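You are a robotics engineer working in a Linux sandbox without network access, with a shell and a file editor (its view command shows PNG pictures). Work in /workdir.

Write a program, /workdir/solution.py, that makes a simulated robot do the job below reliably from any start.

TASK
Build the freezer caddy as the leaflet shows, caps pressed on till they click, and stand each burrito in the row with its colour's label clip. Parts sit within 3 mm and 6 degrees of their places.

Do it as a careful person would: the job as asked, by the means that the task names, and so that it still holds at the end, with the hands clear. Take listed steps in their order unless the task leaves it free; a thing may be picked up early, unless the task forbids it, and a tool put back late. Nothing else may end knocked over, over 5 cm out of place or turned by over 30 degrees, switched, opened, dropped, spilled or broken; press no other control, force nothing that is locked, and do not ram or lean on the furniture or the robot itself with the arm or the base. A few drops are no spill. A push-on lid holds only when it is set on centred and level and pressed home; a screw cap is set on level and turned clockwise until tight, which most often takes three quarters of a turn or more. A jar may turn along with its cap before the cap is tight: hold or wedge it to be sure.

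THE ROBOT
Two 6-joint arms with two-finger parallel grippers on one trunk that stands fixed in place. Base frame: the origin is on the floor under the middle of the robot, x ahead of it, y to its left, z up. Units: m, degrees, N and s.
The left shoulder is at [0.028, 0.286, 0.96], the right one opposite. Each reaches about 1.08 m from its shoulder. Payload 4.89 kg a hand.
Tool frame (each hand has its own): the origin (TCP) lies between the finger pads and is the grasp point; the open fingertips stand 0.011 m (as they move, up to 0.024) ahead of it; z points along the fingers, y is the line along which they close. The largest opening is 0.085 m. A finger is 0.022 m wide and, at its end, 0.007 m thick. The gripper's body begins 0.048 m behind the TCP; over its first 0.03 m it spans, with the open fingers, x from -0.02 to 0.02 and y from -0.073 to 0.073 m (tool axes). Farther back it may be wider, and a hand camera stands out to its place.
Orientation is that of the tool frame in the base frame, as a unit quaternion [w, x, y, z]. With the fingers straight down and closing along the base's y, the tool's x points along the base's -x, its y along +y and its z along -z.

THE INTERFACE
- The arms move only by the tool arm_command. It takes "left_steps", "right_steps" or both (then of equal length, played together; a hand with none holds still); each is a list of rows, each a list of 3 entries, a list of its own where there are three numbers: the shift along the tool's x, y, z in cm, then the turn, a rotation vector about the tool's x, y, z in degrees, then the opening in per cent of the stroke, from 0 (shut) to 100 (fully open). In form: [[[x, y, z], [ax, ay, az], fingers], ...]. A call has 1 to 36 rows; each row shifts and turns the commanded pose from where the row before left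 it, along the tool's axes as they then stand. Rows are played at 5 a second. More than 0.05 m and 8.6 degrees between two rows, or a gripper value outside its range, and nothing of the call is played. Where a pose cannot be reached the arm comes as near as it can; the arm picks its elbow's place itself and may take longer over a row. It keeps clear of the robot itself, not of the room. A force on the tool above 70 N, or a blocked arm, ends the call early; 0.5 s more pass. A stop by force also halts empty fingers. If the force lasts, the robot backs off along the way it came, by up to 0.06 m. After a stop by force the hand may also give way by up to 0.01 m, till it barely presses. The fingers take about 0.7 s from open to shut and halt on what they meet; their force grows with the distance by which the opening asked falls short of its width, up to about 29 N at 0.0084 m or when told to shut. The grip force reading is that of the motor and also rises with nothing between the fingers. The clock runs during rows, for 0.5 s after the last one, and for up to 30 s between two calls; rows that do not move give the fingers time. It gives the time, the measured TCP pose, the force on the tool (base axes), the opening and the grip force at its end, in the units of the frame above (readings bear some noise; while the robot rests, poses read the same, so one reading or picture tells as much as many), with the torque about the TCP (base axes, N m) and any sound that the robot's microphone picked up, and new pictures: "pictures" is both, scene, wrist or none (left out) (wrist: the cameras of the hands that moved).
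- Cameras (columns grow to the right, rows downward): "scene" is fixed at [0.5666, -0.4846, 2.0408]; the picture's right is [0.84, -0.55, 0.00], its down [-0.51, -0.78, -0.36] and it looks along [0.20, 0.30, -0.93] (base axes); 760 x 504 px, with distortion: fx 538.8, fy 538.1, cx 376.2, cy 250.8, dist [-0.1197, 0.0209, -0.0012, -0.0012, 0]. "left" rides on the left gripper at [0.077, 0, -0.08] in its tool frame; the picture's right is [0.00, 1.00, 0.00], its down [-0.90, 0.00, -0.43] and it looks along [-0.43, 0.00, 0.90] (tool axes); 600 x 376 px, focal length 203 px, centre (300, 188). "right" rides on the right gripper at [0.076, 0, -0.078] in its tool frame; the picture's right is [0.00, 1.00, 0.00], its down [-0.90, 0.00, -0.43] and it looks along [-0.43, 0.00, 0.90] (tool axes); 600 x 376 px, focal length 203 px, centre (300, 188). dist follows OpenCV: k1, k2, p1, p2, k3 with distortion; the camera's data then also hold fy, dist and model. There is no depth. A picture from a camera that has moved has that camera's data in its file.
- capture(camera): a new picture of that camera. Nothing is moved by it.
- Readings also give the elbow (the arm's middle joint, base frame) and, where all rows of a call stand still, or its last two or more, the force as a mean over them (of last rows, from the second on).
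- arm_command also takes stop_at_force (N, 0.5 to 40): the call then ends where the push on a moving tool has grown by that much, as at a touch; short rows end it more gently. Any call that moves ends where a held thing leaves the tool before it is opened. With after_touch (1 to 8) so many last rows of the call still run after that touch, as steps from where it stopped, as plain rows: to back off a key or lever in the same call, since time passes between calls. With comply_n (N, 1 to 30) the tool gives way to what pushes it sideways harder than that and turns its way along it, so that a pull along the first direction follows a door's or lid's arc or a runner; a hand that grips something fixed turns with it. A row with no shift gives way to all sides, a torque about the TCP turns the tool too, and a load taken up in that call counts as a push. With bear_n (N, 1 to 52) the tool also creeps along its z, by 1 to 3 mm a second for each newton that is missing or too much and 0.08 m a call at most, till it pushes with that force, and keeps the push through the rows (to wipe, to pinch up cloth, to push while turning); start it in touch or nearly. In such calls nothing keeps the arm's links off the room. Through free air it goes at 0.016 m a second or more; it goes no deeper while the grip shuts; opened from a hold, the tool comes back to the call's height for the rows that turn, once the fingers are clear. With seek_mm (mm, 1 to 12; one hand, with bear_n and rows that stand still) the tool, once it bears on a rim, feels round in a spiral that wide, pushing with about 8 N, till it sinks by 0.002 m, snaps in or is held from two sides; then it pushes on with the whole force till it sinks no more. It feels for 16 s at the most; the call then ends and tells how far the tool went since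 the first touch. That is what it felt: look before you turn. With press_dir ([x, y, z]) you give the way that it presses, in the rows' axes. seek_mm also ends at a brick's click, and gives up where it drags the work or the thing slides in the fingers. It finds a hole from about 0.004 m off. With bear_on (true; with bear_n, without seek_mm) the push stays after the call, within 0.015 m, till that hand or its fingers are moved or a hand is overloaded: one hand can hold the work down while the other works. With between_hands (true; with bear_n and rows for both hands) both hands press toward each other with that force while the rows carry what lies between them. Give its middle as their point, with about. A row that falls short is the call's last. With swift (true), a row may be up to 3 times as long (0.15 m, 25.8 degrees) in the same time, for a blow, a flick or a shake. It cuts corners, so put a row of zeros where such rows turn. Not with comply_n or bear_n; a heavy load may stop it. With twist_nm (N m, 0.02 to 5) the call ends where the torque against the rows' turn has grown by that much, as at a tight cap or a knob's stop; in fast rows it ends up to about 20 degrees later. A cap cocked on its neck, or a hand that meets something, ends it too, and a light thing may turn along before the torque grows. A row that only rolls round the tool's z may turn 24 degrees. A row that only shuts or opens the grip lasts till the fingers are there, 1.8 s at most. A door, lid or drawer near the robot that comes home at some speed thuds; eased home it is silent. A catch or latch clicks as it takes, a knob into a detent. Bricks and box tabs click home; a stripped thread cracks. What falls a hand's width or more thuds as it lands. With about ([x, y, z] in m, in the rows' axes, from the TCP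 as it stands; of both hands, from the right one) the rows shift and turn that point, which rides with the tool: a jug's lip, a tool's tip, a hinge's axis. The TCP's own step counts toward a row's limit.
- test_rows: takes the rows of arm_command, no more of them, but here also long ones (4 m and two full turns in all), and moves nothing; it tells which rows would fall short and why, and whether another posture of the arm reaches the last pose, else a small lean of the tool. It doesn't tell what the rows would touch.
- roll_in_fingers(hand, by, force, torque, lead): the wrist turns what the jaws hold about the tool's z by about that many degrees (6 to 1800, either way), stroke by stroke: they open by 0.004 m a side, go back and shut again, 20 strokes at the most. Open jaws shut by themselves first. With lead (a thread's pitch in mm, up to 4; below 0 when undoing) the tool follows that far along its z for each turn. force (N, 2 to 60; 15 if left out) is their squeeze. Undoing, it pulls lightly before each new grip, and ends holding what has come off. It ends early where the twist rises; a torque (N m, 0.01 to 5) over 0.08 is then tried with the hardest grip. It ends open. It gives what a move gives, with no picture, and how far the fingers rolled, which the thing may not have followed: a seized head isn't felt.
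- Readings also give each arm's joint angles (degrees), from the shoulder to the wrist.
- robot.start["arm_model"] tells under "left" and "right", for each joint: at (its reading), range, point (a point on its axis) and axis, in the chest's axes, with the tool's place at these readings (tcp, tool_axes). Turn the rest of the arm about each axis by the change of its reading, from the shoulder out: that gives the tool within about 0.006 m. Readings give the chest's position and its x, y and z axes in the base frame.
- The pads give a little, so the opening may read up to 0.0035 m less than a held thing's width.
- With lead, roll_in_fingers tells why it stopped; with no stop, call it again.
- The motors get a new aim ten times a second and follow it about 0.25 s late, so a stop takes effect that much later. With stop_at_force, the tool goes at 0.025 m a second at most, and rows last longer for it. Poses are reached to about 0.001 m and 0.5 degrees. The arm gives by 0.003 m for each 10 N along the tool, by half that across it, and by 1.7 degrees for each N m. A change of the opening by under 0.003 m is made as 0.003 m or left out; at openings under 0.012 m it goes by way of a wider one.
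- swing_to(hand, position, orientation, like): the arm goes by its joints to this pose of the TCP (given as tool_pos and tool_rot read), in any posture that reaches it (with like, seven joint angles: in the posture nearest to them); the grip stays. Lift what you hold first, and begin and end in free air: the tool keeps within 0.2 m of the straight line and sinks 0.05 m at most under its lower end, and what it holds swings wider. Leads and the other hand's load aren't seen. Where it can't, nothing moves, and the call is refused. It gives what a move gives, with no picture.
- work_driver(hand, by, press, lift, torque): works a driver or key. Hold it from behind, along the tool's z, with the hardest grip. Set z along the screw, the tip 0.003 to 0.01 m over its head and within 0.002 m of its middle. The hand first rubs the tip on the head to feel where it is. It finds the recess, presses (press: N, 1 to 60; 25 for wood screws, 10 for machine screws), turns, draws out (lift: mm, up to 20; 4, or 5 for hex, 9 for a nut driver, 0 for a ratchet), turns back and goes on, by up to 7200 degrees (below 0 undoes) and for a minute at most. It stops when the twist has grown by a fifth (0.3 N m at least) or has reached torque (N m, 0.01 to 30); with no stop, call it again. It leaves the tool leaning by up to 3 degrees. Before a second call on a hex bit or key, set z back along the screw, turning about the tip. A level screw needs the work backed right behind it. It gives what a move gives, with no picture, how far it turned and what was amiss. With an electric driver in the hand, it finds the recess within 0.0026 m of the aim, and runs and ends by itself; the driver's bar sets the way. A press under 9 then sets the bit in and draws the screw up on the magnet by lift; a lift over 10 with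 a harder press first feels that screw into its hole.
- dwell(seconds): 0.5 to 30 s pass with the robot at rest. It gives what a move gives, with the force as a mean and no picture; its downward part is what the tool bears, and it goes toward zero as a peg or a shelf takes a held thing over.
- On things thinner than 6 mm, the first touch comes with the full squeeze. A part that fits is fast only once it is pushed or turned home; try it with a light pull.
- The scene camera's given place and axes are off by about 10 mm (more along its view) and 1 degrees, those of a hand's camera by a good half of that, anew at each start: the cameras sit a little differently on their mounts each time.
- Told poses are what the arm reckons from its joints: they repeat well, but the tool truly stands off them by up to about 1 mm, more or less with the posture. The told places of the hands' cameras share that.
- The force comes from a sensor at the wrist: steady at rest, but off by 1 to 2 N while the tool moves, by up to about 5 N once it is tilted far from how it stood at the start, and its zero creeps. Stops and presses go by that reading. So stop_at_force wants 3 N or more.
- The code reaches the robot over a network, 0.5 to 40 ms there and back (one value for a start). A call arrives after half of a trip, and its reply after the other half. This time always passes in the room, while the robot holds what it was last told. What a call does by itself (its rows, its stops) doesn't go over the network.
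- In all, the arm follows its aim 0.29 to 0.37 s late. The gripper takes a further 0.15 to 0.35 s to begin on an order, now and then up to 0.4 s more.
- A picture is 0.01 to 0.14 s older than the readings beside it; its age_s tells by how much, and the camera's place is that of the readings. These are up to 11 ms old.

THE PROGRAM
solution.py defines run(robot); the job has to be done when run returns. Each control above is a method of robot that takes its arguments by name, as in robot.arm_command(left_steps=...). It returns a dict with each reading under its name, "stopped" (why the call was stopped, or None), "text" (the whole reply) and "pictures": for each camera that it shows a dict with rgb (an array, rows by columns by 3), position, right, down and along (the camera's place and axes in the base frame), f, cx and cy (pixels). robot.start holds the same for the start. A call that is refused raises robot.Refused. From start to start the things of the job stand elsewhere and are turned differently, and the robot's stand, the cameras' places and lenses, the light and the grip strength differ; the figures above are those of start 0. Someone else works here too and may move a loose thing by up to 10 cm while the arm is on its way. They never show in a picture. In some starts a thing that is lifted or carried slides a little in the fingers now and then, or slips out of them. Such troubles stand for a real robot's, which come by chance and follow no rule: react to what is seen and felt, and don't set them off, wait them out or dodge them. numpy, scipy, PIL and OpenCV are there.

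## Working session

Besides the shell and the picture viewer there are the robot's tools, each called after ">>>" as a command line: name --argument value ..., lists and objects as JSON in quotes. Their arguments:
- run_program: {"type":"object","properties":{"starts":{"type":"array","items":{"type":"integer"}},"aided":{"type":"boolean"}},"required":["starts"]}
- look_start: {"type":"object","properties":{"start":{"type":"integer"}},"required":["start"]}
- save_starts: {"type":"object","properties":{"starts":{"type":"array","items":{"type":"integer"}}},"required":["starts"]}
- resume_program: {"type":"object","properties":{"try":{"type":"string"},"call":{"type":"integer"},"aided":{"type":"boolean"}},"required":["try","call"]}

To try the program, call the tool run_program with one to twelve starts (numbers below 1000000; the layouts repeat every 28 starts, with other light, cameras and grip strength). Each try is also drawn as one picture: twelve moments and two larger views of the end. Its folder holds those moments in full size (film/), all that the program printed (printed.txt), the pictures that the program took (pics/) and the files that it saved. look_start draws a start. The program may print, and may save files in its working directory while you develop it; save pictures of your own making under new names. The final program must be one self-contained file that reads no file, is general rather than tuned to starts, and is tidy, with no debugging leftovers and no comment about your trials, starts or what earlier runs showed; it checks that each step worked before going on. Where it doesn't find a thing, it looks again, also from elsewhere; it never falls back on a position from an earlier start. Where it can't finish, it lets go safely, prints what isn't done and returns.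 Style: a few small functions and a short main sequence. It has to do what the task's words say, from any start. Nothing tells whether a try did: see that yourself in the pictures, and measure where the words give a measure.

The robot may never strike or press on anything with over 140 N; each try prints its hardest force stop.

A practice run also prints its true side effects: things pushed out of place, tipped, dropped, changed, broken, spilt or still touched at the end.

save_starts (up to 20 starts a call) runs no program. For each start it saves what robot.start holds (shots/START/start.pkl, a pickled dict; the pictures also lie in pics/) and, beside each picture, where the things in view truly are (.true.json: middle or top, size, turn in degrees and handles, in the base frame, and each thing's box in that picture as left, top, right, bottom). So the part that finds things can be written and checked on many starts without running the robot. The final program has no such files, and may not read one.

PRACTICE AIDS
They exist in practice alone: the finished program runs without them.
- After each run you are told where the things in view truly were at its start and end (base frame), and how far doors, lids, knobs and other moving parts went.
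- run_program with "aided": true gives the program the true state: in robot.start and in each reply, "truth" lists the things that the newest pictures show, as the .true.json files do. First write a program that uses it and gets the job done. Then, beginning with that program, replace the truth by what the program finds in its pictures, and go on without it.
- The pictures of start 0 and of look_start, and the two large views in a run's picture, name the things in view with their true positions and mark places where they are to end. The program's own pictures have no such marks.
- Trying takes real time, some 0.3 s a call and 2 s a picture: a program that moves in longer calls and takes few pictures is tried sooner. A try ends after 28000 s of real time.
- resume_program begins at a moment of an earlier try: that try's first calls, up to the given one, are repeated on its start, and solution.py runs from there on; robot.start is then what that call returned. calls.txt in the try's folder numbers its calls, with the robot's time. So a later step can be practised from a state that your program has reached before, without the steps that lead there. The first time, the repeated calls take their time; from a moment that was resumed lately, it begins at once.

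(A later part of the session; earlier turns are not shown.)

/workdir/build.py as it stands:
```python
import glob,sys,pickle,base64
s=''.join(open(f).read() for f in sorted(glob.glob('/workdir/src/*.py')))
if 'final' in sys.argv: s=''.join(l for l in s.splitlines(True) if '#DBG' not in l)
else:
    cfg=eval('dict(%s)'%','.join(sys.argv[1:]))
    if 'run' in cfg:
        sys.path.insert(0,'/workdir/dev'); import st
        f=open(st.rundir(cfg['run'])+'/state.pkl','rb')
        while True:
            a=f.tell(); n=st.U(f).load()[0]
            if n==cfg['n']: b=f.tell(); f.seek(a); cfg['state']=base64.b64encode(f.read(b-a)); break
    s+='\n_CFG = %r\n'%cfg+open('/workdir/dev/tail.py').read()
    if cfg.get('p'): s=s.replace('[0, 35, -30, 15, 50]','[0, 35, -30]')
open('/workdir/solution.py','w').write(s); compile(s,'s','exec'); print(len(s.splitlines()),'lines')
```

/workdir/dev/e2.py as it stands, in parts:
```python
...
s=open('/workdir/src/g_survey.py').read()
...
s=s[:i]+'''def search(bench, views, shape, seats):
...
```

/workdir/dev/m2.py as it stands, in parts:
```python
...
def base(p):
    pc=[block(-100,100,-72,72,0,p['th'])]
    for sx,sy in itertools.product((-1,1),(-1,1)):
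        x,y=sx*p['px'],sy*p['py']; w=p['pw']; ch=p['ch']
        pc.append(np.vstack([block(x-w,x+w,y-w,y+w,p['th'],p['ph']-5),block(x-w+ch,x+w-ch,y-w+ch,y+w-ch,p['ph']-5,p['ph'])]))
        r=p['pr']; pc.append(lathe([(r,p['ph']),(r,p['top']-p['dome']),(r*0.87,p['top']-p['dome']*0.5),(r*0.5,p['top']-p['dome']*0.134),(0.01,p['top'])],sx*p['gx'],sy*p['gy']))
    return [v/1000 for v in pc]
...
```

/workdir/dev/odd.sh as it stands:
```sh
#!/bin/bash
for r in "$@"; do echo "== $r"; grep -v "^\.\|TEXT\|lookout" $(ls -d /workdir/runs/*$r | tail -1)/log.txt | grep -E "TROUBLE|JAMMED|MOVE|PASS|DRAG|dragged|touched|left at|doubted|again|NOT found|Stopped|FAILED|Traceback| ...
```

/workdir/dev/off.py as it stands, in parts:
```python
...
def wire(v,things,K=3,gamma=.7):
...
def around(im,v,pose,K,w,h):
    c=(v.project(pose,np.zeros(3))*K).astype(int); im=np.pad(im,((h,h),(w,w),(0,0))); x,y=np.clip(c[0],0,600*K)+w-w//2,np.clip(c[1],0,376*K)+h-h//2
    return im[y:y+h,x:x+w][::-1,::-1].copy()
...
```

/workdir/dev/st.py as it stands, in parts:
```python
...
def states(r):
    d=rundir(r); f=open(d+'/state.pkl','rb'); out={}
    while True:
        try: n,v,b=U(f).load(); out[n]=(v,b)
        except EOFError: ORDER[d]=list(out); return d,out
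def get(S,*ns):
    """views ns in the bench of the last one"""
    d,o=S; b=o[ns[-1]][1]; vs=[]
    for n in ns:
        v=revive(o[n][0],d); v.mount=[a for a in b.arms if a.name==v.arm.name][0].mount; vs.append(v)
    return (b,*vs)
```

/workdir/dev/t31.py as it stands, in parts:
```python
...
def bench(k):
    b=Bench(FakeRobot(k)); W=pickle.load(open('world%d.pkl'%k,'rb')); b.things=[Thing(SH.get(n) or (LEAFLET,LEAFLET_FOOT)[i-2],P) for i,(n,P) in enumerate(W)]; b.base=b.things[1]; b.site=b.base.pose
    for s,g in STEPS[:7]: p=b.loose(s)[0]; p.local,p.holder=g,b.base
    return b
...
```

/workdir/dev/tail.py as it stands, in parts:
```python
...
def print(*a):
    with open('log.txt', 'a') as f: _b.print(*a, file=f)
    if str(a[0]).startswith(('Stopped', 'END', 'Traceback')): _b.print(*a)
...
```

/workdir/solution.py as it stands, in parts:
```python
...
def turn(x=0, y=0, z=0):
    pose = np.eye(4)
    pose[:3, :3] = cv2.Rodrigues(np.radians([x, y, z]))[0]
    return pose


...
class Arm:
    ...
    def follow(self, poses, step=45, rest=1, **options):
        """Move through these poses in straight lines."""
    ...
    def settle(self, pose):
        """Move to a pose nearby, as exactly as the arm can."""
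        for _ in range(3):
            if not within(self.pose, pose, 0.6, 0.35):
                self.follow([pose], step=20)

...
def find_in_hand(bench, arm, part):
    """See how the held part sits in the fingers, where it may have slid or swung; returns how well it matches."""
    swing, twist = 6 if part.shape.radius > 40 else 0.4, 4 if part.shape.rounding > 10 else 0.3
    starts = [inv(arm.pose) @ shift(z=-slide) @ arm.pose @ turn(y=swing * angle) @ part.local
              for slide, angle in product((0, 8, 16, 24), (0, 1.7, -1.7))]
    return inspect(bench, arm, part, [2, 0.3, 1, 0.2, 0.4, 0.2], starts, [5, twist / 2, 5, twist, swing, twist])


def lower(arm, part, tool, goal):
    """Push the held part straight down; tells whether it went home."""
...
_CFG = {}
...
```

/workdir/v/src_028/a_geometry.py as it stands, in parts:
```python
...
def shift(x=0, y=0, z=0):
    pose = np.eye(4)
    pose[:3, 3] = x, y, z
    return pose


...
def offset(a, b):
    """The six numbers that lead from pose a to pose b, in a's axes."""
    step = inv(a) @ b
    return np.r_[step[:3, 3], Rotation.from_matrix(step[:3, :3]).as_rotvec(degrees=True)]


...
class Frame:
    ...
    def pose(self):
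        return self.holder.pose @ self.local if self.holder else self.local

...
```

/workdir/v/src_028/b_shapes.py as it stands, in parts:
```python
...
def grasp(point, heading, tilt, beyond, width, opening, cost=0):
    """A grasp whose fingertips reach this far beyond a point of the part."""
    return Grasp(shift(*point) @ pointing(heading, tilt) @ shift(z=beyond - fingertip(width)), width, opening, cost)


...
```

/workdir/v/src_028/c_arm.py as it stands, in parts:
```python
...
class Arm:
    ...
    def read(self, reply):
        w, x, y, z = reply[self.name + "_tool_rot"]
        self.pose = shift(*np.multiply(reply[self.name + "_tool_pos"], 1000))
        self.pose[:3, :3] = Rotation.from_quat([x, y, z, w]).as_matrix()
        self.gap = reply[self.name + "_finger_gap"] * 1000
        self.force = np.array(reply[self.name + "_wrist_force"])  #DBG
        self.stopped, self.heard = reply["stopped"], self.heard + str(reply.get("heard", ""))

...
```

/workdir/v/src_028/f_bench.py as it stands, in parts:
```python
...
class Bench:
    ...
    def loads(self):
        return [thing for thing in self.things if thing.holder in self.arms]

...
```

```bash
cd /workdir; ls runs/028_start112 runs/028_start112/film; N=40 W=170 dev/odd.sh 028_start112 028_start113 028_start114 028_start115 028_start116 028_start120; ls dev | head -120 | tr '\n' ' '
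```

```text
runs/028_start112:
calls.txt
film
film.png
log.txt
pics
printed.txt
solution.py
state.pkl

runs/028_start112/film:
00_0s.png
01_45s.png
02_105s.png
03_192s.png
04_277s.png
05_387s.png
06_600s.png
07_860s.png
08_1073s.png
09_1261s.png
10_1560s.png
11_1753s.png
== 028_start112
 JAMMED (0, 0.0) True [-3.2 0.4 -12.1 0.1 0.3 -0.3] [0.9 -1.5 1.1] 4.0
  x2
TROUBLE the cap is not where it was @222
 F cap 0.99 @255 (135 -76 8 up+z yaw -70) 
 F cap 0.98 @273 (135 -76 8 up+z yaw -69) 
MOVE green burrito @512 (424 148 21 up+y yaw -18) to @512 (400 80 21 up+x yaw -60) [R c958 t47 r-15 e24 s73 o82 g(12 40)] [R c27 t45 r0 e58 s57 o52 g(12 40)] [R c36 t60 r
TROUBLE the right arm did not arrive: it fell short @524
 STOPPED row 4 (right hand): the held thing left the tool call 526
 F green burrito 0.87 @560 (398 90 21 up+y yaw -59) 
 F green burrito 0.82 @579 (398 90 21 up+y yaw -59) 
== 028_start113
MOVE green clip @284 (378 99 17 up+z yaw 90) to @284 (520 -80 17 up+z yaw 90) [R c11 t30 r0 e42 s21 o22 g(-8 23)] [R c11 t30 r0 e74 s37 o22 g(-8 23)] [R c88 t20 r0 e52 s-
 left at 0.89 [1.8 0.2 0 0 0 0.3] 
MOVE green clip @296 (520 -78 17 up+z yaw 90) to @296 (120 -120 17 up+z yaw 90) [R c2 t0 r0 e36 s35 o22 g(-0 25)] [R c0 t0 r0 e73 s8 o22 g(-0 25)] [L c12 t30 r0 e44 s53 o
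 left at 0.78 [-0.5 -0.1 0 0 0 0.2] 
== 028_start114
TROUBLE the cap is not where it was @238
 F cap 0.95 @272 (-40 -129 8 up+z yaw -73) 
 F cap 0.98 @289 (-40 -129 8 up+z yaw -76) 
MOVE green burrito @474 (395 98 21 up+y yaw -15) to @474 (400 80 21 up+x yaw -60) [R c443 t33 r-15 e28 s84 o72 g(14 36)] [R c19 t30 r0 e42 s55 o52 g(14 36)] [R c38 t60 r-
 left at 0.89 [0 6.3 -5.8 3.7 0 -0] 
== 028_start115
 STOPPED row 5 (left hand): the held thing left the tool call 73
 F side panel 0.89 @106 (-228 27 38 up+z yaw -1) 
 F side panel 0.89 @120 (-228 27 38 up+z yaw -1) 
MOVE green clip @353 (311 106 17 up+z yaw -62) to @353 (520 0 17 up+z yaw 150) [R c12 t30 r0 e45 s41 o22 g(-8 23)] [R c14 t30 r0 e33 s96 o22 g(-8 23)] [R c31 t60 r0 e38 s
 left at 0.95 [0.2 -0.5 0 0 0 -0.4] 
MOVE green burrito @494 (383 150 21 up+y yaw -16) to @494 (360 120 21 up+x yaw -60) [R c450 t33 r-15 e22 s77 o72 g(14 36)] [R c18 t30 r0 e44 s48 o52 g(14 36)] [R c42 t60 
 left at 0.84 [0 3.7 -7 2.5 0 -0] 
== 028_start116
 JAMMED (0, 0.0) True [-0.1 -0.3 -55.1 -0.2 -0.2 -0.1] [0.3 0.2 0.1] 4.1
  x11
TROUBLE the side panel does not go home @143
MOVE green clip @411 (369 89 17 up+z yaw 31) to @411 (520 -80 17 up+z yaw 150) [R c17 t15 r0 e20 s-47 o22 g(-4 25)] [R c8 t15 r0 e60 s93 o22 g(-4 25)] [R c31 t60 r0 e65 s
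 left at 0.92 [1.2 0.4 0 0 0 -0.2] 
 JAMMED (0, 0) True [-27.2 -1.1 -16.5 -0.2 -0.4 0] [1.2 1.6 -4.5] 41.7
== 028_start120
MOVE red clip @276 (186 136 17 up+z yaw 22) to @276 (240 120 17 up+z yaw 60) [R c93 t35 r0 e48 s25 o54 g(-0 23)] [R c99 t35 r0 e27 s73 o54 g(-0 23)] [R c11 t30 r0 e43 s-2
 left at 1.0 [0 0 0 0 0 0.1] 
ba.py cal.pkl cal3.pkl collect.py e1.py e2.py e3.py e4.py e5.py ed.py ev.py k2.py kin.py lib0.py lint.py log.sh m1.py m2.py m3.py m4.py m5.py meas.py mont.py o1.txt o2.txt odd.sh off.py par3.pkl rec.py replay.py st.py t1.py t10.py t11.py t12.py t13.py t14.py t15.py t16.py t17.py t18.py t19.py t2.py t20.py t21.py t22.py t23.py t24.py t25.py t26.py t27.py t28.py t29.py t3.py t30.py t31.py t32.py t33.py t34.py t35.py t36.py t37.py t38.py t39.py t4.py t40.py t41.py t42.py t43.py t44.py t45.py t46.py t47.py t5.py t50.py t51.py t52.py t53.py t54.py t55.py t56.py t57.py t58.py t59.py t6.py t60.py t61.py t62.py t63.py t64.py t65.py t66.py t67.py t68.py t7.py t70.py t71.py t72.py t73.py t74.py t75.py t76.py t77.py t78.py t79.py t8.py t80.py t81.py t82.py t83.py t84.py t85.py t86.py t87.py t88.py t89.py t9.py t90.py t91.py tail.py 
```

```bash
cd /workdir && grep -v "lookout" runs/028_start116/log.txt | sed -n '24,75p' | cut -c1-200; echo; grep -n -B8 -A8 "fell short" runs/028_start112/log.txt | cut -c1-260; grep -B6 -A6 JAMMED runs/028_start112/log.txt | cut -c1-200
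```

```text
side panel @41 t122 (-223 -24 38 up+z yaw 1)  [L c4 t0 r0 e88 s-72 o21 g(-0 26)] [L c8 t0 r0 e40 s-59 o21 g(-0 26)]
   before grasp 1.0 [-0.1 -0.5  0.   0.   0.  -0.1]
   before grasp 1.0 [-0.2 -0.1  0.   0.   0.   0.1]
   gripped 4.1 [-0.3 -0.2 -0.1 -0.   0.3  0. ] [ 0.4 -0.1 -0.1]
   inspect @55 0.8 0.98 [-0.3 -0.5  0.   0.   0.   0.1] [-0.8 -0.  -0.1  0.  -0.1 -0.1] 
   lowered (0, 0.0) True  [ 0.2 -0.3 -0.3  0.1  0.2  0. ] [-0.4  0.   1.4] 4.1
   inspect @63 0.75 0.99 [-0.2  0.   0.   0.   0.   0.1] [ 0.1 -0.1 -0.2  0.1  0.   0. ] 
side panel @64 t205 (-224 26 38 up+z yaw 1)  [L c4 t0 r0 e80 s-74 o21 g(-0 26)] [L c3 t0 r0 e65 s-54 o21 g(-0 26)]
   before grasp 0.93 [-0.2 -0.7  0.   0.   0.   0.2]
   before grasp 1.0 [0.1 0.1 0.  0.  0.  0. ]
   gripped 4.1 [-0.4  0.3  0.7 -0.3  0.1 -0.2] [0.1 1.  0. ]
   inspect @77 0.8 0.93 [ 0.4 -0.1  0.3  0.   0.  -0.1] [-0.5  0.   0.4  0.   0.  -0.1] 
   JAMMED (0, 0.0) True  [ -0.1  -0.3 -55.1  -0.2  -0.2  -0.1] [0.3 0.2 0.1] 4.1
   inspect @84 0.78 0.96 [-0.2  0.2  0.   0.   0.  -0.3] [ 0.1  0.   0.2  0.   0.  -0. ] 
   JAMMED (2, 0.0) True  [  0.1  -0.2 -58.   -0.   -0.1   0.1] [-0.2  1.  -0.7] 4.1
   inspect @89 0.78 0.97 [-0.4  0.  -0.   0.   0.  -0.1] [ 0.   0.   0.1  0.  -0.  -0. ] 
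   JAMMED (-2, 0.0) True  [ -1.4   0.3 -58.    0.   -0.2   0. ] [ 0.1 -1.6 -0.3] 4.1
   inspect @94 0.73 0.99 [ 0.1  0.2  0.1  0.   0.  -0. ] [-0.1  0.   0.   0.  -0.  -0. ] 
   JAMMED (0, 1.5) True  [ -0.   -0.8 -33.1  -0.   -0.   -0.1] [-1.5  0.2 -1.3] 4.1
   inspect @99 0.81 0.97 [-0.3  0.5 -0.   0.   0.  -0.1] [ 0.1  0.   0.1  0.  -0.  -0. ] 
   JAMMED (0, -1.5) True  [ -0.4   0.2 -54.6  -0.1   0.   -0.1] [ 0.   0.1 -0.3] 4.1
   inspect @106 0.78 0.97 [ 0.2 -0.6  0.   0.   0.  -0.2] [-0.  -0.  -0.2  0.   0.  -0. ] 
   JAMMED (4, 0.0) True  [  0.7   0.5 -64.5   0.1   0.3  -0.5] [-0.3  2.7  0. ] 4.1
   inspect @113 0.77 0.98 [ 0.2 -0.1 -0.1  0.   0.  -0. ] [0. 0. 0. 0. 0. 0.] 
   JAMMED (-4, 0.0) True  [ -1.1   0.  -66.1   0.2  -0.5   0.2] [ 0.9 -2.5  0.7] 4.1
   inspect @119 0.75 0.99 [-0.1  0.1 -0.1  0.   0.  -0. ] [-0.1  0.   0.1  0.  -0.  -0. ] 
   JAMMED (2, 1.5) True  [  0.6  -0.4 -57.3   0.    0.2   0. ] [-1.8  1.   0.1] 4.1
   inspect @126 0.79 0.98 [-0.1 -0.1  0.1  0.   0.   0.1] [ 0.   0.  -0.1  0.   0.   0. ] 
   JAMMED (-2, -1.5) True  [ -1.1   0.3 -58.3   0.1   0.1   0. ] [ 0.4 -0.5 -0.3] 4.1
   inspect @132 0.74 0.99 [-0.6  0.  -0.   0.   0.  -0.1] [-0.1 -0.   0.2  0.  -0.  -0. ] 
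   JAMMED (0, 3.0) True  [ -0.3  -0.5 -60.5  -0.    0.2  -0. ] [-1.   0.9  1.3] 4.1
   inspect @137 0.81 0.97 [ 0.1  0.  -0.1  0.   0.  -0.1] [ 0.1 -0.  -0.1  0.  -0.  -0. ] 
   JAMMED (0, -3.0) True  [ -0.3  -0.5 -60.6  -0.    0.1  -0.1] [-0.2  0.1  1.4] 4.1
TROUBLE the side panel does not go home @143
  caddy 0.75 [ 2.  -5.  -0.3  0.   0.  -2. ] [ 1.  -1.   0.3  0.   0.   0.2]
side panel @177 t428 (-412 -74 240 up+z yaw 73)  [L c0 t0 r0 e82 s-18 o21 g(0 26)] [L c3 t0 r-0 e65 s-55 o21 g(0 26)]
   inspect @180 0.8 0.96 [ 0.9 -0.5 -0.3  0.   0.   0.1] [-0.2 -0.   0.2  0.   0.1 -0. ] 
   lowered (0, 0.0) True  [ 0.2 -0.1 -0.3 -0.2 -0.   0. ] [0.1 0.6 0.6] 4.1
   inspect @189 0.81 0.93 [-0.5  0.3 -0.1  0.   0.  -0.1] [ 0.8 -0.2  0.2  0.1 -0.   0.3] 
end panel @190 t469 (-222 -124 38 up+z yaw 1)  [R c9 t15 r0 e45 s68 o21 g(-3 26)] [R c4 t15 r0 e58 s-4 o21 g(-3 26)]
   before grasp 0.83 [-1.9  0.5  0.   0.   0.   0.3]
   before grasp 0.99 [ 0.2  0.2  0.   0.   0.  -0.2]
   gripped 4.1 [-0.2 -0.3  0.3  0.2  0.1  0.1] [ 0.1 -0.8  0.4]
   inspect @206 0.72 0.87 [-0.1  0.4  0.2  0.   0.   0.4] [-1.  -0.1  0.4 -0.   0.  -0. ] 
   lowered (0, 0.0) True  [-0.3 -0.4  0.2  0.1  0.2  0.2] [0.8 0.4 0.7] 4.1
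   inspect @215 0.66 0.92 [ 0.  -0.2  0.1  0.   0.  -0.2] [-0.  -0.1 -0.1  0.   0.2 -0.4] 
end panel @216 t531 (-222 -74 38 up+z yaw 1)  [L c4 t0 r0 e96 s-71 o21 g(-0 26)] [L c1 t0 r0 e68 s28 o21 g(-0 26)]
   before grasp 0.63 [ 0.1 -0.2  0.   0.   0.  -0.5]
   before grasp 0.52 [-0.4  0.2  0.   0.   0.   0.7]
   gripped 4.1 [-0.2 -0.3  0.4 -0.2  0.1  0.3] [ 0.8  0.6 -0.7]
   inspect @230 0.73 0.99 [ 0.9 -0.5 -0.4  0.   0.   0. ] [ 0.4  0.1  0.5  0.  -0.   0. ] 
   lowered (0, 0.0) True  [-0.4  0.4 -0.7  0.1 -0.2  0. ] [-0.5 -0.3 -0.4] 4.1

183-   (reconsidered) False 0.75 0.6
184-   inspect @502 0.75 0.75 [-0.3  0.   0.1  0.   0.   0. ] [ 2.2  0.1 -0.9 -2.6 -3.  -0.7] 
185-   lowered (0, 0) False  [-0.5  0.4  1.8  0.1 -0.1 -0.1] [0.  0.8 2.3] 41.6
186-   inspect @511 0.75 0.63 [ 0.7 -0.1  0.1  0.   0.  -0.1] [ 2.4  1.7  0.3 -1.4  0.4 -0. ] 
187-MOVE green burrito @512 t1402 (424 148 21 up+y yaw -18)  to @512 t1402 (400 80 21 up+x yaw -60)  [R c958 t47 r-15 e24 s73 o82 g(12 40)] [R c27 t45 r0 e58 s57 o52 g(12 40)] [R c36 t60 r-0 e64 s-129 o52 g(-5 44)] [R c20 t30 r0 e64 s34 o52 g(-5 44)]
188-   before grasp 0.71 [ 1.1  0.   0.9  0.  -0.3 -0. ]
189-   before grasp 0.73 [-0.2  0.   0.2 -0.  -0.1 -0. ]
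190-   gripped 46.4 [-1.  -0.6 -1.5  0.2 -0.  -0.2] [-1.   0.6  6.3]
191:TROUBLE the right arm did not arrive: it fell short @524
192-   STOPPED stopped in row 4 (right hand): the held thing left the tool; the commanded pose is now the measured one call 526
193-TROUBLE something slipped out of the right hand @526
194-  caddy 0.79 [-16.3 -49.4  -0.1   0.    0.  -46.6] [ 4.5  4.4  0.1  0.   0.  -0.2]
195-  found again green burrito [0.87 0.79 0.79 0.79]  @560 t1565 (398 90 21 up+y yaw -59) 
196-  doubted green burrito @579 t1666 (398 90 21 up+y yaw -59) 
197-  found again green burrito [0.82 0.82 0.75 0.74]  @579 t1666 (398 90 21 up+y yaw -59) 
198-green burrito @579 t1666 (398 90 21 up+y yaw -59)  [R c36 t60 r-0 e61 s-128 o52 g(-5 44)] [R c20 t30 r0 e64 s34 o52 g(-5 44)]
199-   before grasp 0.9 [ 1.5  0.  -0.1  0.   0.1  0. ]
   before grasp 0.73 [ 5.1 -0.1  0.   0.   0.  -0.3]
   before grasp 0.85 [-1.8 -0.1  0.   0.   0.   0.2]
   gripped 4.0 [-0.4  0.4 -0.8 -0.1 -0.  -0.4] [-0.6 -0.1 -1. ]
   lookout 260 55 45
   (reconsidered) False 0.71 0.63
   inspect @194 0.7 0.75 [-0.4  0.1  0.7  0.   0.  -0. ] [-6.3  0.   0.1 -0.1  0.2  0.1] 
   JAMMED (0, 0.0) True  [ -3.2   0.4 -12.1   0.1   0.3  -0.3] [ 0.9 -1.5  1.1] 4.0
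   inspect @200 0.72 0.86 [-0.   0.2 -0.2  0.   0.  -0.1] [ 0.2  0.   0.2  0.  -0.2  0.1] 
   JAMMED (2, 0.0) True  [-10.4  -0.1 -38.1   0.1  -0.4   0. ] [ 0.8 -0.5  1.9] 4.0
   inspect @205 0.71 0.83 [ 0.1  0.3 -0.3  0.   0.   0.1] [ 0.1  0.  -0.  -0.  -0.3  0. ] 
   lowered (-2, 0.0) True  [-0.4  1.  -0.7 -0.4  0.2  0.1] [0.8 0.2 2.6] 4.0
   inspect @212 0.7 0.82 [ 0.7 -0.4  0.   0.   0.  -0.1] [-0.7  0.4  0.2  0.  -0.2 -0.2] 
cap @213 t558 (161 -166 8 up+z yaw -22)  [L c9 t10 r0 e35 s2 o38 g(-4 21)] [L c4 t10 r0 e45 s18 o38 g(-4 21)]
   before grasp 1.0 [-0.4 -0.7  0.   0.   0.   0.2]
   before grasp 0.0 [ 0.  0.  0.  0.  0. -0.]
```

```bash
cd /workdir && cat dev/st.py dev/t62.py; sed -n 70,100p runs/028_start116/calls.txt | cut -c1-220; sed -n 178,190p runs/028_start116/calls.txt | cut -c1-220
```

```text
from off import *
ORDER={}
class U(pickle.Unpickler):
    def persistent_load(s,p): return None if p[0]=='none' else fingers(p[1]) if p[0]=='fingers' else globals()[p[1]]
def rundir(r): return sorted(glob.glob('/workdir/runs/*%s'%r))[-1]
def revive(v,d):
    if v.light is not None: return v
    f=[f for f in sorted(glob.glob(d+'/pics/*.png'),key=lambda f:int(f.split('/')[-1].split('_')[0])) if '/000_' not in f][ORDER[d].index(v.n)]; assert v.arm.name in f; v.raw=cv2.imread(f)[...,::-1].copy()
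    keep=dict(local=v.local,robot_parts=v.robot_parts)
    View.__init__(v,v.arm,dict(rgb=v.raw,f=v.focal,cx=v.centre[0]+.5,cy=v.centre[1]+.5),[]); v.__dict__.update(keep); return v
def states(r):
    d=rundir(r); f=open(d+'/state.pkl','rb'); out={}
    while True:
        try: n,v,b=U(f).load(); out[n]=(v,b)
        except EOFError: ORDER[d]=list(out); return d,out
def get(S,*ns):
    """views ns in the bench of the last one"""
    d,o=S; b=o[ns[-1]][1]; vs=[]
    for n in ns:
        v=revive(o[n][0],d); v.mount=[a for a in b.arms if a.name==v.arm.name][0].mount; vs.append(v)
    return (b,*vs)
from st import *
ims=[]
for arg in sys.argv[1:]:
    r,ns=arg.split(':'); S=states(r); ns=eval(ns); ns=ns if isinstance(ns,tuple) else (ns,)
    for n in ns:
        n=min(k for k in S[1] if k>=n); b,v=get(S,n); p=(b.loads() or [min(b.held_by(None),key=lambda t:norm((t.pose-v.pose)[:3,3]))])[0]; K=int(os.environ.get('K',4))
        im=around(wire(v,[p],K=K),v,p.pose,K,500,400); cv2.putText(im,'%s %d'%(r,n),(5,20),0,.6,(0,255,255)); ims.append(im)
ims+=[ims[0]*0]*(-len(ims)%3); cv2.imwrite("/workdir/v/a.png",np.vstack([np.hstack(ims[i:i+3]) for i in range(0,len(ims),3)]))
70 225.4 s arm_command
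71 226.5 s arm_command
72 227.6 s arm_command
73 229.0 s arm_command
74 230.7 s arm_command
75 234.2 s arm_command
76 239.1 s arm_command
77 239.2 s capture
78 239.2 s capture
79 242.0 s arm_command
80 243.1 s arm_command
81 244.2 s arm_command
82 248.2 s arm_command
83 249.6 s arm_command
84 249.7 s capture
85 249.7 s capture
86 252.2 s arm_command
87 255.9 s arm_command
88 257.4 s arm_command
89 257.4 s capture
90 257.4 s capture
91 260.1 s arm_command
92 263.8 s arm_command
93 265.3 s arm_command
94 265.3 s capture
95 265.3 s capture
96 267.9 s arm_command
97 274.0 s arm_command
98 276.1 s arm_command
99 276.1 s capture
100 276.1 s capture
178 442.9 s arm_command
179 450.1 s arm_command
180 450.1 s capture
181 450.1 s capture
182 453.1 s arm_command
183 454.1 s arm_command
184 455.2 s arm_command
185 463.1 s arm_command
186 465.5 s arm_command
187 466.8 s arm_command
188 469.4 s arm_command
189 469.4 s capture
190 469.5 s capture
```

```bash
cd /workdir/v && export OMP_NUM_THREADS=1 && cat > ../dev/t92.py <<'E'
from st import *
S=states('028_start116'); ims=[]
for n in (56,64,78,85,90,95,100,107,138,181,190):
    if n not in S[1]: continue
    b,v=get(S,n); L=b.loads()
    print(n,v.arm.name,'base',offset(b.site,b.base.pose).round(2),'part in base',offset(b.base.pose,L[0].pose).round(1) if L else '', 'local',offset(inv(L[0].holder.grasp.pose),L[0].local).round(2) if L else '')
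for n in (84,85,180,181):
    b,v=get(S,n); K=4; p=b.loads()[0]
    im=around(wire(v,[],K=K),v,b.base.pose@shift(0,-40,70),K,780,560); cv2.putText(im,'%d'%n,(5,20),0,.6,(0,255,255)); ims.append(im)
cv2.imwrite("/workdir/v/a.png",np.vstack([np.hstack(ims[i:i+2]) for i in (0,2)]))
E
python ../dev/t92.py
```

```text
56 right base [ 1.8  -0.54 -0.28  0.    0.    0.76] part in base [ -5.1  51.  152.4   0.2  -0.1   0.5] local [0. 0. 0. 0. 0. 0.]
64 right base [ 1.49 -1.06 -0.25  0.    0.    0.82] part in base  local 
78 right base [ 1.3  -1.02 -0.24  0.    0.    0.95] part in base [  0.5 -56.2 152.4   0.   -0.3   0. ] local [0. 0. 0. 0. 0. 0.]
85 right base [ 1.72 -1.16  0.03  0.    0.    0.84] part in base [ -0.  -56.  127.2  -0.1   0.4   0.1] local [-0.51  0.04  0.37  0.02  0.03 -0.06]
90 right base [ 1.47 -0.97  0.05  0.    0.    0.56] part in base [  2.5 -56.2 127.   -0.    0.   -0.1] local [-0.41  0.05  0.54  0.05  0.07 -0.07]
95 right base [ 1.1  -0.96  0.01  0.    0.    0.48] part in base [ -3.  -55.7 126.8  -0.   -0.   -0. ] local [-0.39  0.06  0.61  0.07  0.07 -0.08]
100 right base [ 1.16 -0.73  0.07  0.    0.    0.44] part in base [ -0.4 -53.9 127.4   0.2   0.3   0.1] local [-0.51  0.06  0.62  0.1   0.04 -0.1 ]
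107 right base [ 0.87 -0.23  0.05  0.    0.    0.37] part in base [ -0.3 -58.4 127.8  -0.3   0.3   0.1] local [-0.38  0.07  0.68  0.12  0.02 -0.1 ]
138 right base [ 0.53 -0.94 -0.05  0.    0.    0.09] part in base [  0.4 -52.8 127.    0.    0.2   0.1] local [-0.51  0.08  0.67  0.23  0.04 -0.14]
181 right base [ 0.99 -1.04  0.28  0.    0.    0.23] part in base [  0.5 -56.3 176.9   0.5  -0.1  -0.4] local [-0.41  0.08  0.6   0.25  0.02 -0.15]
190 right base [ 1.86 -1.56 -0.03  0.    0.    0.3 ] part in base  local 
```

View /workdir/v/a.png

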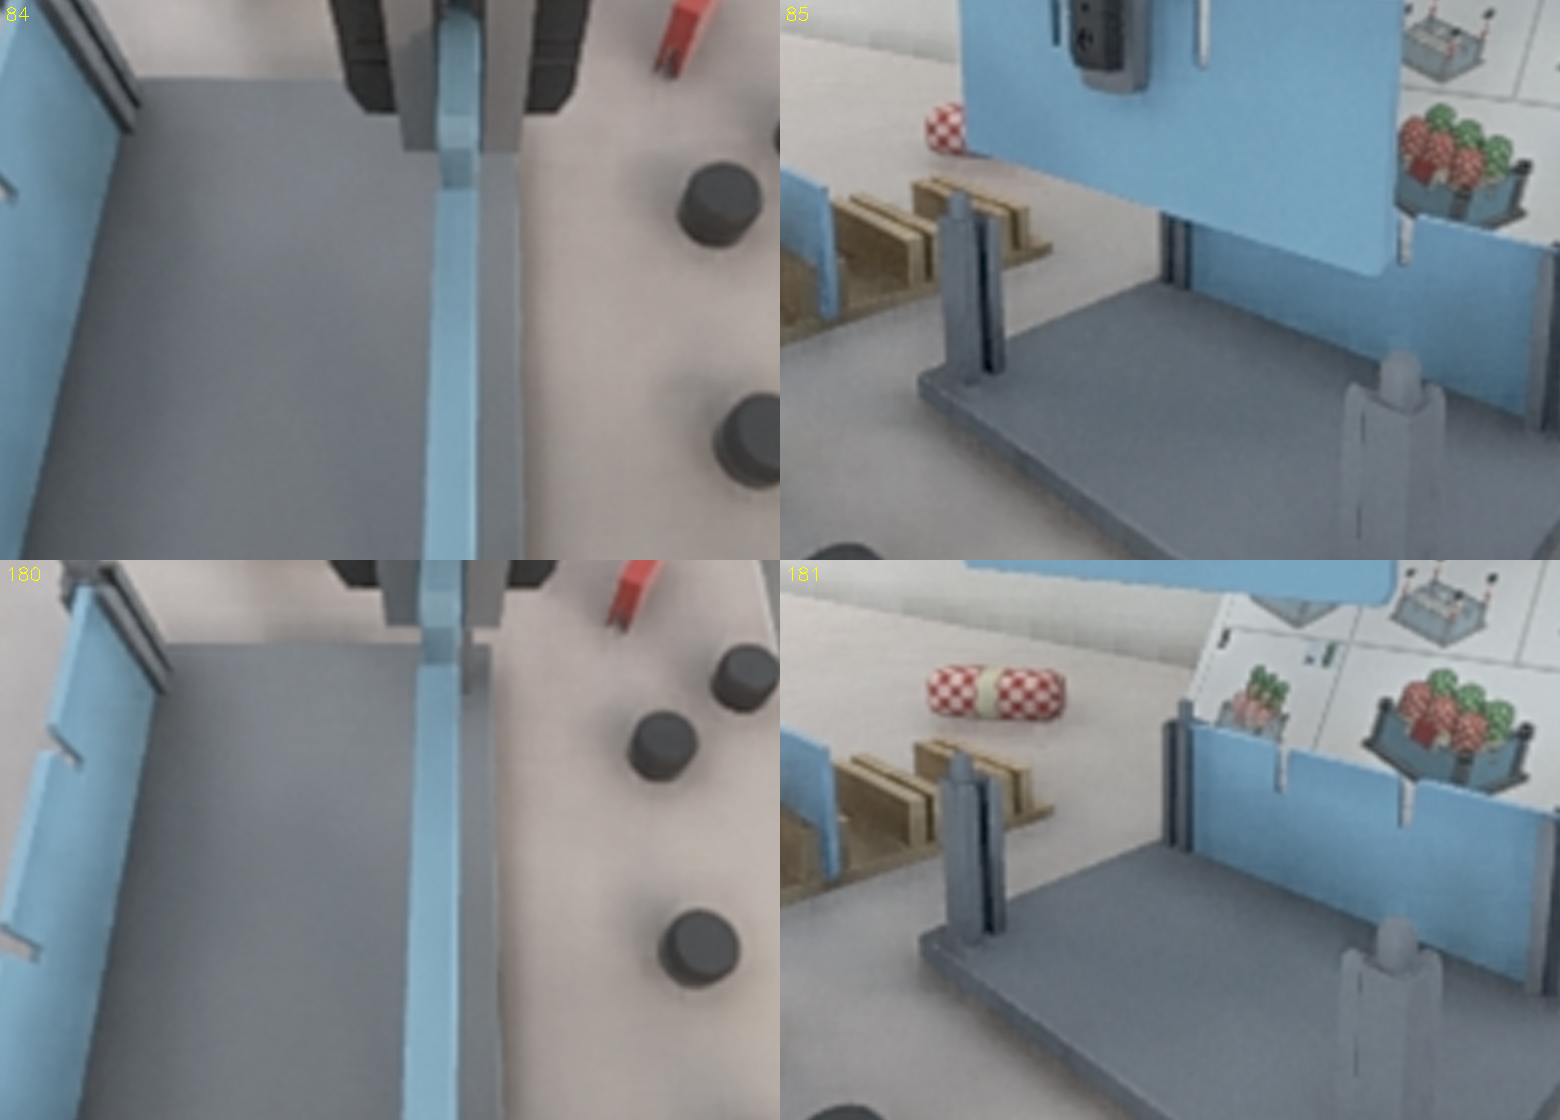

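```bash
cd /workdir && cat > dev/t93.py <<'E'
import glob,re,sys,collections
cnt=collections.Counter(); out=[]
for d in sorted(glob.glob('/workdir/runs/0*')):
    if int(d.split('/')[-1][:3])<int(sys.argv[1]): continue
    try: L=open(d+'/log.txt').read().split('\n')
    except: continue
    name=None; seq=[]
    def flush():
        global seq
        if seq:
            cnt[name,'n']+=1
            if len(seq)>1 or seq[0][0]=='J': cnt[name,'jam']+=1; out.append((name,d.split('/')[-1],at,hold,' '.join(seq)))
        seq=[]
    for l in L:
        m=re.match(r'((?:side|end|short|long|red|green) \w+|cap) @(\d+)',l)
        if m: flush(); name=m[1].replace('red ','').replace('green ',''); at=m[2]; hold=re.findall(r'\[([LR]) c\d+ (t\d+)',l)[-1]; hold=''.join(hold)
        m=re.match(r'\s+(JAMMED|lowered) \((.*?)\) \w+ \w* ?\[(.*?)\]',l)
        if m:
            v=[float(x) for x in m[3].split()]; t=(v[0]**2+v[2]**2)**.5
            seq.append('%s(%s)%s'%(m[1][0],m[2].replace('.0','').replace(' ',''),'%.0f'%t if m[1][0]=='J' else ''))
    flush()
for k in sorted({k for k,_ in cnt}): print(k,cnt[k,'n'],cnt[k,'jam'])
for o in sorted(out): print(*o)
E
python dev/t93.py 21 | cut -c1-200
```

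```text
burrito 187 5
cap 125 0
clip 66 5
end panel 80 7
long divider 36 2
short divider 77 8
side panel 83 3
burrito 021_start41 389 Rt37 J(0,0)51 J(3,0)55 l(-3,0)
burrito 021_start55 508 Rt30 J(0,0)37
burrito 022_start52 343 Lt45 J(0,0)30 l(3,0)
burrito 022_start52 489 Rt45 J(0,0)48 J(3,0)49 J(-3,0)50 J(0,3)50 J(0,-3)39 J(6,0)49 J(-6,0)50 J(3,3)50 l(-3,-3)
burrito 028_start116 472 Lt60 J(0,0)32 l(3,0)
clip 021_start44 361 Rt20 J(0,0)9 J(0,1.2)12 J(0,-1.2)11 J(0,2.4)12 J(0,-2.4)12
clip 021_start44 446 Rt20 J(0,0)12 J(0,1.2)12 l(0,-1.2)
clip 022_start29 306 Rt35 J(0,0)3 J(0,1.2)7 J(0,-1.2)3 J(0,2.4)7 J(0,-2.4)7
clip 022_start36 389 Rt20 J(0,0)12 J(0,1.2)11 J(0,-1.2)11 J(0,2.4)11 J(0,-2.4)11
clip 023_start33 309 Rt20 J(0,0)10 J(0,1.2)12 J(0,-1.2)10 J(0,2.4)12 J(0,-2.4)12
end panel 023_start54 85 Rt0 J(0,0)42 J(2,0)59 J(-2,0)60 J(0,1.5)51 l(0,-1.5)
end panel 024_start60 83 Rt0 J(0,0)64 J(2,0)61 J(-2,0)60 J(0,1.5)10 l(0,-1.5)
end panel 024_start67 131 Rt15 J(0,0)56 l(2,0)
end panel 027_start19 370 Rt15 J(0,0)58 J(2,0)65 l(-2,0)
end panel 027_start22 282 Rt25 J(0,0)58 l(2,0)
end panel 027_start9 429 Rt15 J(0,0)21 J(2,0)19 J(-2,0)64 J(0,1.5)18 J(0,-1.5)24 J(4,0)66 J(-4,0)68 J(2,1.5)34 J(-2,-1.5)60 J(0,3)63 J(0,-3)62
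end panel 027_start9 534 Rt13 J(0,0)19 J(2,0)37 J(-2,0)65 J(0,1.5)59 J(0,-1.5)27 J(4,0)61 J(-4,0)69 l(2,1.5)
long divider 023_start45 173 Rt25 J(0,0)14 l(2,0)
long divider 028_start112 179 Rt15 J(0,0)13 J(2,0)39 l(-2,0)
short divider 021_start41 151 Rt0 J(0,0)36 l(2,0)
short divider 021_start44 130 Rt15 J(0,0)14 J(2,0)38 J(-2,0)38 J(0,1.5)36 J(0,-1.5)15 J(4,0)39 J(-4,0)39 l(2,1.5)
short divider 021_start44 196 Rt0 J(0,0)14 J(2,0)35 J(-2,0)16 l(0,1.5)
short divider 022_start53 145 Rt0 J(0,0)40 l(2,0)
short divider 023_start33 160 Rt0 J(0,0)30 J(2,0)9 l(-2,0)
short divider 023_start42 129 Lt15 J(0,0)40 l(2,0)
short divider 024_start67 179 Rt0 J(0,0)26 J(2,0)36 l(-2,0)
short divider 027_start26 598 Rt15 J(0,0)31 J(2,0)36 J(-2,0)29 l(0,1.5)
side panel 024_start67 59 Lt15 J(0,0)56 J(2,0)58 J(-2,0)57 J(0,1.5)56 l(0,-1.5)
side panel 027_start14 196 Lt0 J(0,0)32 J(2,0)64 l(-2,0)
side panel 028_start116 64 Lt0 J(0,0)55 J(2,0)58 J(-2,0)58 J(0,1.5)33 J(0,-1.5)55 J(4,0)65 J(-4,0)66 J(2,1.5)57 J(-2,-1.5)58 J(0,3)61 J(0,-3)61
```

```bash
cd /workdir && ls runs/025_start100; cat runs/025_start100/printed.txt | tail; ls runs | tail -40 | tr '\n' ' '
```

```text
calls.txt
film
film.png
pics
printed.txt
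solution.py
Stopped, as the right arm did not arrive: stopped in row 22 (right hand): the force on the tool changed by as much as was asked; the commanded pose now lies on the row's line, as far along as the tool got. Not in place: short divider, long divider, cap, cap, cap, cap, red clip, green clip, red burrito, red burrito, red burrito, green burrito, green burrito, green burrito.
022_start34 022_start36 022_start40 022_start52 022_start53 023_start31 023_start32 023_start33 023_start35 023_start37 023_start39 023_start42 023_start43 023_start45 023_start51 023_start54 024_start59 024_start60 024_start67 024_start71 025_start100 025_start101 025_start102 025_start103 025_start104 025_start105 026_start100 026_start103 027_start14 027_start19 027_start22 027_start26 027_start3 027_start9 028_start112 028_start113 028_start114 028_start115 028_start116 028_start120 
```

View /workdir/runs/025_start100/film.png

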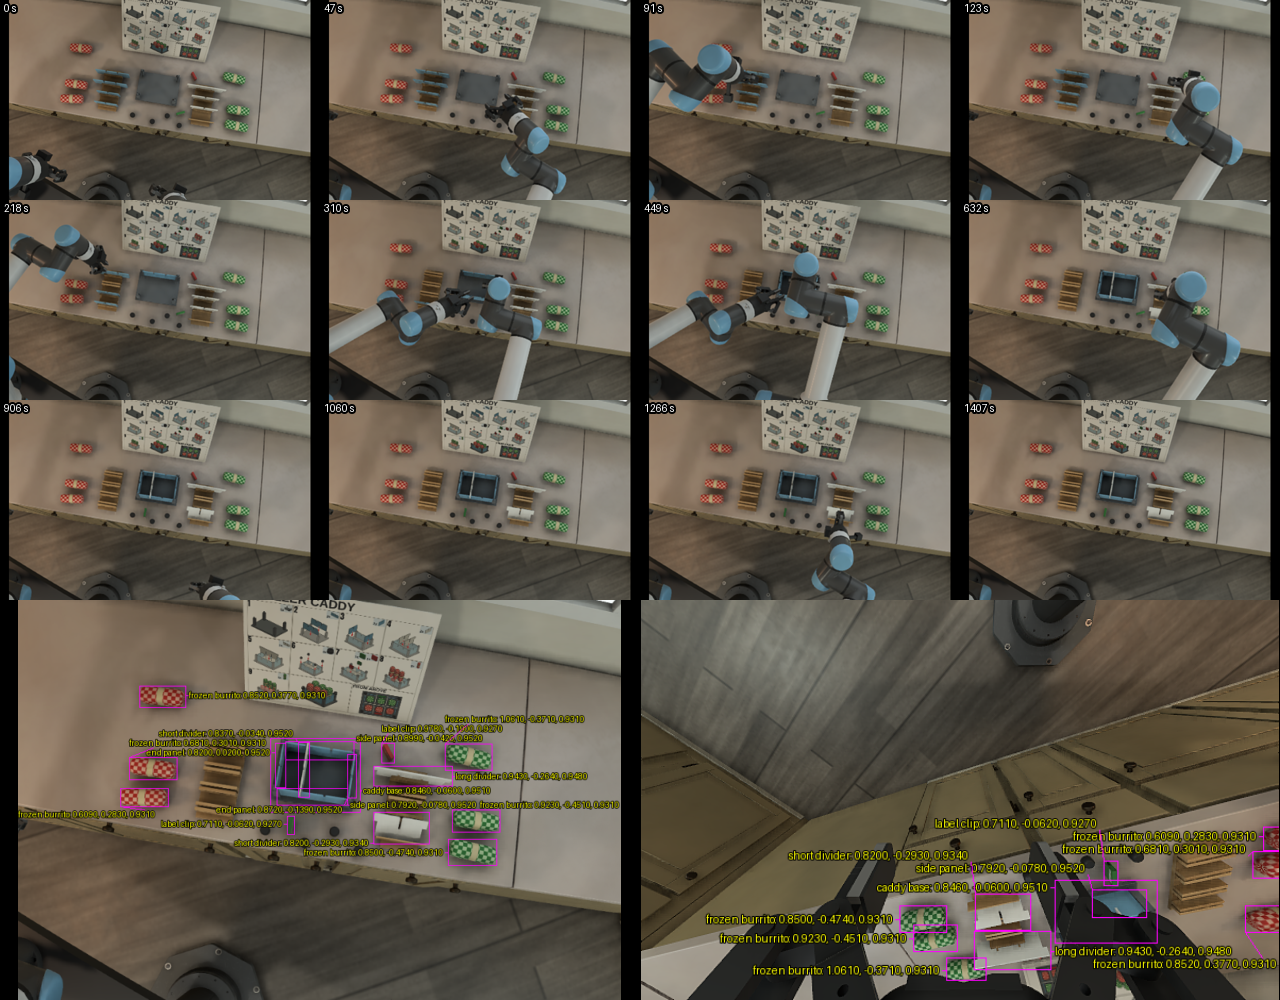

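```bash
cd /workdir && cat > dev/x1.py <<'E'

def rock(arm, part, pose, force, amp, yaw, hold=2):
    """pose: where the part should be laterally"""
    here = shift(z=(part.pose - pose)[2, 3]) @ pose
    ring = [(0, 1, 0), (0, -1, 0), (1, 0, 0), (-1, 0, 0), (0, 0, 1), (0, 0, -1), (0, .7, 1), (0, -.7, -1), (0, .7, -1), (0, -.7, 1), (0, 0, 0)]
    poses = [here @ shift(x * amp, y * amp) @ turn(z=a * yaw) @ inv(part.local) for x, y, a in ring for _ in range(hold)]
    arm.follow(poses, bear_n=force, press_dir=list(-arm.pose[2, :3]))
def insert(bench, hold, part, goal):
    arm, base = hold.arm, bench.base
    release, hover = inv(base.pose) @ hold.pose, shift(z=(hold.above - hold.tool)[2, 3])
    for method in _CFG['methods']:
      for x, y, a in ((0,1.5,0), (2,0,0), (0,0,1.2), (-1.5,-1.5,0), (0, -1.2, -.8)):
        m = find_in_hand(bench, arm, part)
        pose = base.pose @ release @ shift(x, y) @ turn(z=a)
        tool = pose @ inv(part.local)
        arm.settle(hover @ tool)
        home = lower(arm, part, tool, base.pose @ goal); d0 = (arm.pose - tool)[2, 3]; t0 = _R.t; txt = ''
        if not home:
            if method == 'seek':
                arm.follow([], rest=6, bear_n=7, seek_mm=3, press_dir=list(-arm.pose[2, :3])); txt = arm.stopped
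            elif method == 'push': arm.follow([shift(z=-4) @ tool, tool], step=2, stop_at_force=10)
            else: rock(arm, part, pose, *method)
        print('TEST', method, (x, y, a), 'first', round(d0, 1), 'then', round((arm.pose - tool)[2, 3], 1), arm.force, 'dt', round(_R.t - t0, 1), txt)
        arm.follow([shift(z=(hover @ tool - arm.pose)[2, 3]) @ arm.pose], step=10)
    raise SystemExit
_r2 = run
def run(robot):
    try: _r2(robot)
    except SystemExit: pass
E
python build.py "run='028_start116'" n=78 "methods=['push',(5,1.3,.9,3),'seek']" && cat dev/x1.py >> solution.py
```

```text
1714 lines
```

>>> resume_program --try "028_start116" --call 78

```text
start 116: the program ran to its end; ended at 510 s after 114 calls; force stops 0; side effects: caddy side1 is still touched; picture: runs/029_start116/film.png
truly, at the start (base frame, m): caddy base middle [0.775, 0.08, 0.951], turned -72.0 degrees; side panel middle [0.687, 0.288, 0.948], turned -72.0 degrees; end panel middle [0.592, 0.258, 0.948], turned -72.0 degrees; short divider middle [0.777, -0.155, 0.948], turned -72.0 degrees; side panel middle [0.735, 0.304, 0.948], turned -72.0 degrees; end panel middle [0.64, 0.273, 0.948], turned -72.0 degrees; short divider middle [0.825, -0.14, 0.948], turned -72.0 degrees; long divider middle [0.872, -0.125, 0.948], turned -72.0 degrees; label clip middle [0.687, -0.082, 0.927], turned 80.0 degrees; frozen burrito middle [0.541, 0.402, 0.931], turned -2.0 degrees; frozen burrito middle [0.611, 0.442, 0.931], turned 19.0 degrees; frozen burrito middle [0.805, 0.491, 0.931], turned 50.0 degrees; label clip middle [0.969, -0.246, 0.927], turned -42.0 degrees; frozen burrito middle [0.78, -0.333, 0.931], turned 13.0 degrees; frozen burrito middle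 [0.852, -0.31, 0.931], turned -161.0 degrees; frozen burrito middle [0.928, -0.287, 0.931], turned -152.0 degrees
truly, at the end (base frame, m): caddy base middle [0.764, 0.081, 0.951], turned -75.0 degrees; side panel middle [0.819, 0.096, 0.952], turned -75.0 degrees; end panel middle [0.592, 0.258, 0.948], turned -72.0 degrees; short divider middle [0.777, -0.155, 0.948], turned -72.0 degrees; side panel middle [0.709, 0.066, 1.037], turned -75.0 degrees; end panel middle [0.64, 0.273, 0.948], turned -72.0 degrees; short divider middle [0.825, -0.14, 0.948], turned -72.0 degrees; long divider middle [0.872, -0.125, 0.948], turned -72.0 degrees; label clip middle [0.687, -0.082, 0.927], turned 80.0 degrees; frozen burrito middle [0.541, 0.402, 0.931], turned -2.0 degrees; frozen burrito middle [0.611, 0.442, 0.931], turned 19.0 degrees; frozen burrito middle [0.805, 0.491, 0.931], turned 50.0 degrees; label clip middle [0.969, -0.246, 0.927], turned -42.0 degrees; frozen burrito middle [0.78, -0.333, 0.931], turned 13.0 degrees; frozen burrito middle [0.852, -0.31, 0.931], turned -161.0 degrees; frozen burrito middle [0.928, -0.287, 0.931], turned -152.0 degrees
```

```bash
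cd /workdir && cat $(ls -d runs/* | tail -1)/log.txt | cut -c1-230
```

```text
side panel @78 t239 (3 -57 152 up+z yaw 1)  [L c0 t0 r0 e51 s-54 o21 g(-0 26)] [L c3 t0 r0 e65 s-54 o21 g(-0 26)]
   inspect @79 0.76 0.94 [ 0.7 -0.1  0.1  0.   0.  -0.1] [-0.4  0.   0.4  0.  -0.  -0. ] 
TEST push (0, 1.5, 0) first -0.1 then -0.1 [-0.8 -0.1  0.2] dt 0.0 
   inspect @87 0.79 0.98 [-0.6  0.3  0.1  0.   0.  -0.3] [ 0.1  0.   0.2  0.  -0.  -0. ] 
TEST push (2, 0, 0) first 56.3 then 1.6 [-0.4  0.4  0. ] dt 7.4 
   inspect @95 0.79 0.98 [ 0.7  0.1 -0.1  0.   0.   0.1] [-0.  -0.   0.1  0.   0.1 -0. ] 
TEST push (0, 0, 1.2) first 0.2 then 0.2 [0.  0.9 0.5] dt 0.0 
   inspect @101 0.77 0.97 [-0.  -0.  -0.1  0.   0.   0.1] [-0.  0. -0.  0.  0. -0.] 
TEST push (-1.5, -1.5, 0) first 58.3 then 1.2 [ 0.3 -0.4 -1.3] dt 7.7 
   inspect @109 0.77 0.96 [-0.8 -1.  -0.   0.   0.  -0.4] [ 0. -0.  0.  0.  0. -0.] 
TEST push (0, -1.2, -0.8) first 59.4 then 58.2 [ 0.8  0.6 -0.1] dt 1.5 
   inspect @117 0.77 0.97 [-0.  -0.2  0.1  0.   0.   0. ] [-0.1 -0.   0.1  0.  -0.2 -0. ] 
TEST (5, 1.3, 0.9, 3) (0, 1.5, 0) first 0.6 then 0.6 [0.4 0.1 1.8] dt 0.0 
   inspect @125 0.77 0.98 [-0.3  0.1 -0.   0.   0.  -0.2] [ 0.1  0.   0.2  0.  -0.2 -0. ] 
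TEST (5, 1.3, 0.9, 3) (2, 0, 0) first 0.3 then 0.3 [-0.8  0.  -0.1] dt 0.0 
   inspect @133 0.78 0.97 [ 0.1 -0.1 -0.   0.   0.   0.2] [-0.  -0.  -0.1  0.  -0.1 -0. ] 
TEST (5, 1.3, 0.9, 3) (0, 0, 1.2) first 57.3 then 11.1 [ 0.  -0.1  0.2] dt 7.5 
   inspect @141 0.78 0.96 [-0.6 -0.3  0.2  0.   0.   0.6] [ 0.   0.  -0.2  0.  -0.  -0. ] 
TEST (5, 1.3, 0.9, 3) (-1.5, -1.5, 0) first 57.9 then 17.1 [0.5 0.  0.5] dt 7.5 
   inspect @148 0.76 0.99 [-1.3 -1.8 -0.1  0.   0.  -0.6] [ 0.  0. -0.  0. -0. -0.] 
TEST (5, 1.3, 0.9, 3) (0, -1.2, -0.8) first 58.6 then 4.1 [0.4 0.4 0.5] dt 7.5 
   inspect @156 0.77 0.99 [ 0.1 -1.3  0.1  0.   0.  -1.2] [ 0.  -0.  -0.   0.  -0.1 -0. ] 
TEST seek (0, 1.5, 0) first -0.2 then -0.2 [-0.9 -0.5  0.9] dt 0.0 
   inspect @163 0.75 1.0 [-0.6 -0.2  0.   0.   0.  -0.3] [ 0.  -0.   0.1  0.  -0.   0. ] 
   TEXT ['the left tool went since the first touch: [-0.0035, 0.0013, -0.0001]'] 167
TEST seek (2, 0, 0) first 55.5 then -0.4 [ 1.7 -3.   5. ] dt 21.4 None
   inspect @169 0.78 0.99 [-0.9 -3.1  0.   0.   0.  -0.5] [ 0.1  0.   0.1  0.   0.2 -0. ] 
TEST seek (0, 0, 1.2) first -0.3 then -0.3 [-0.7  0.9  0.5] dt 0.0 
   inspect @177 0.77 0.99 [-0.1 -0.8 -0.1  0.   0.   0.7] [-0.1 -0.   0.1  0.   0.2 -0. ] 
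   STOPPED stopped in row 6 (left hand): it sank and bears again, or is held from two sides; the commanded pose is now the measured one call 183
   TEXT ['the left tool went since the first touch: [0.0019, -0.0011, -0.0598]'] 183
TEST seek (-1.5, -1.5, 0) first 60.0 then 0.0 [0.2 2.1 0.3] dt 8.5 stopped in row 6 (left hand): it sank and bears again, or is held from two sides; the commanded pose is now the measured one
   inspect @185 0.77 1.0 [ 0.1 -0.4 -0.   0.   0.  -0. ] [-0.  -0.  -0.   0.   0.1 -0. ] 
TEST seek (0, -1.2, -0.8) first -0.3 then -0.3 [ 1.4 -0.3  0.8] dt 0.0 
```

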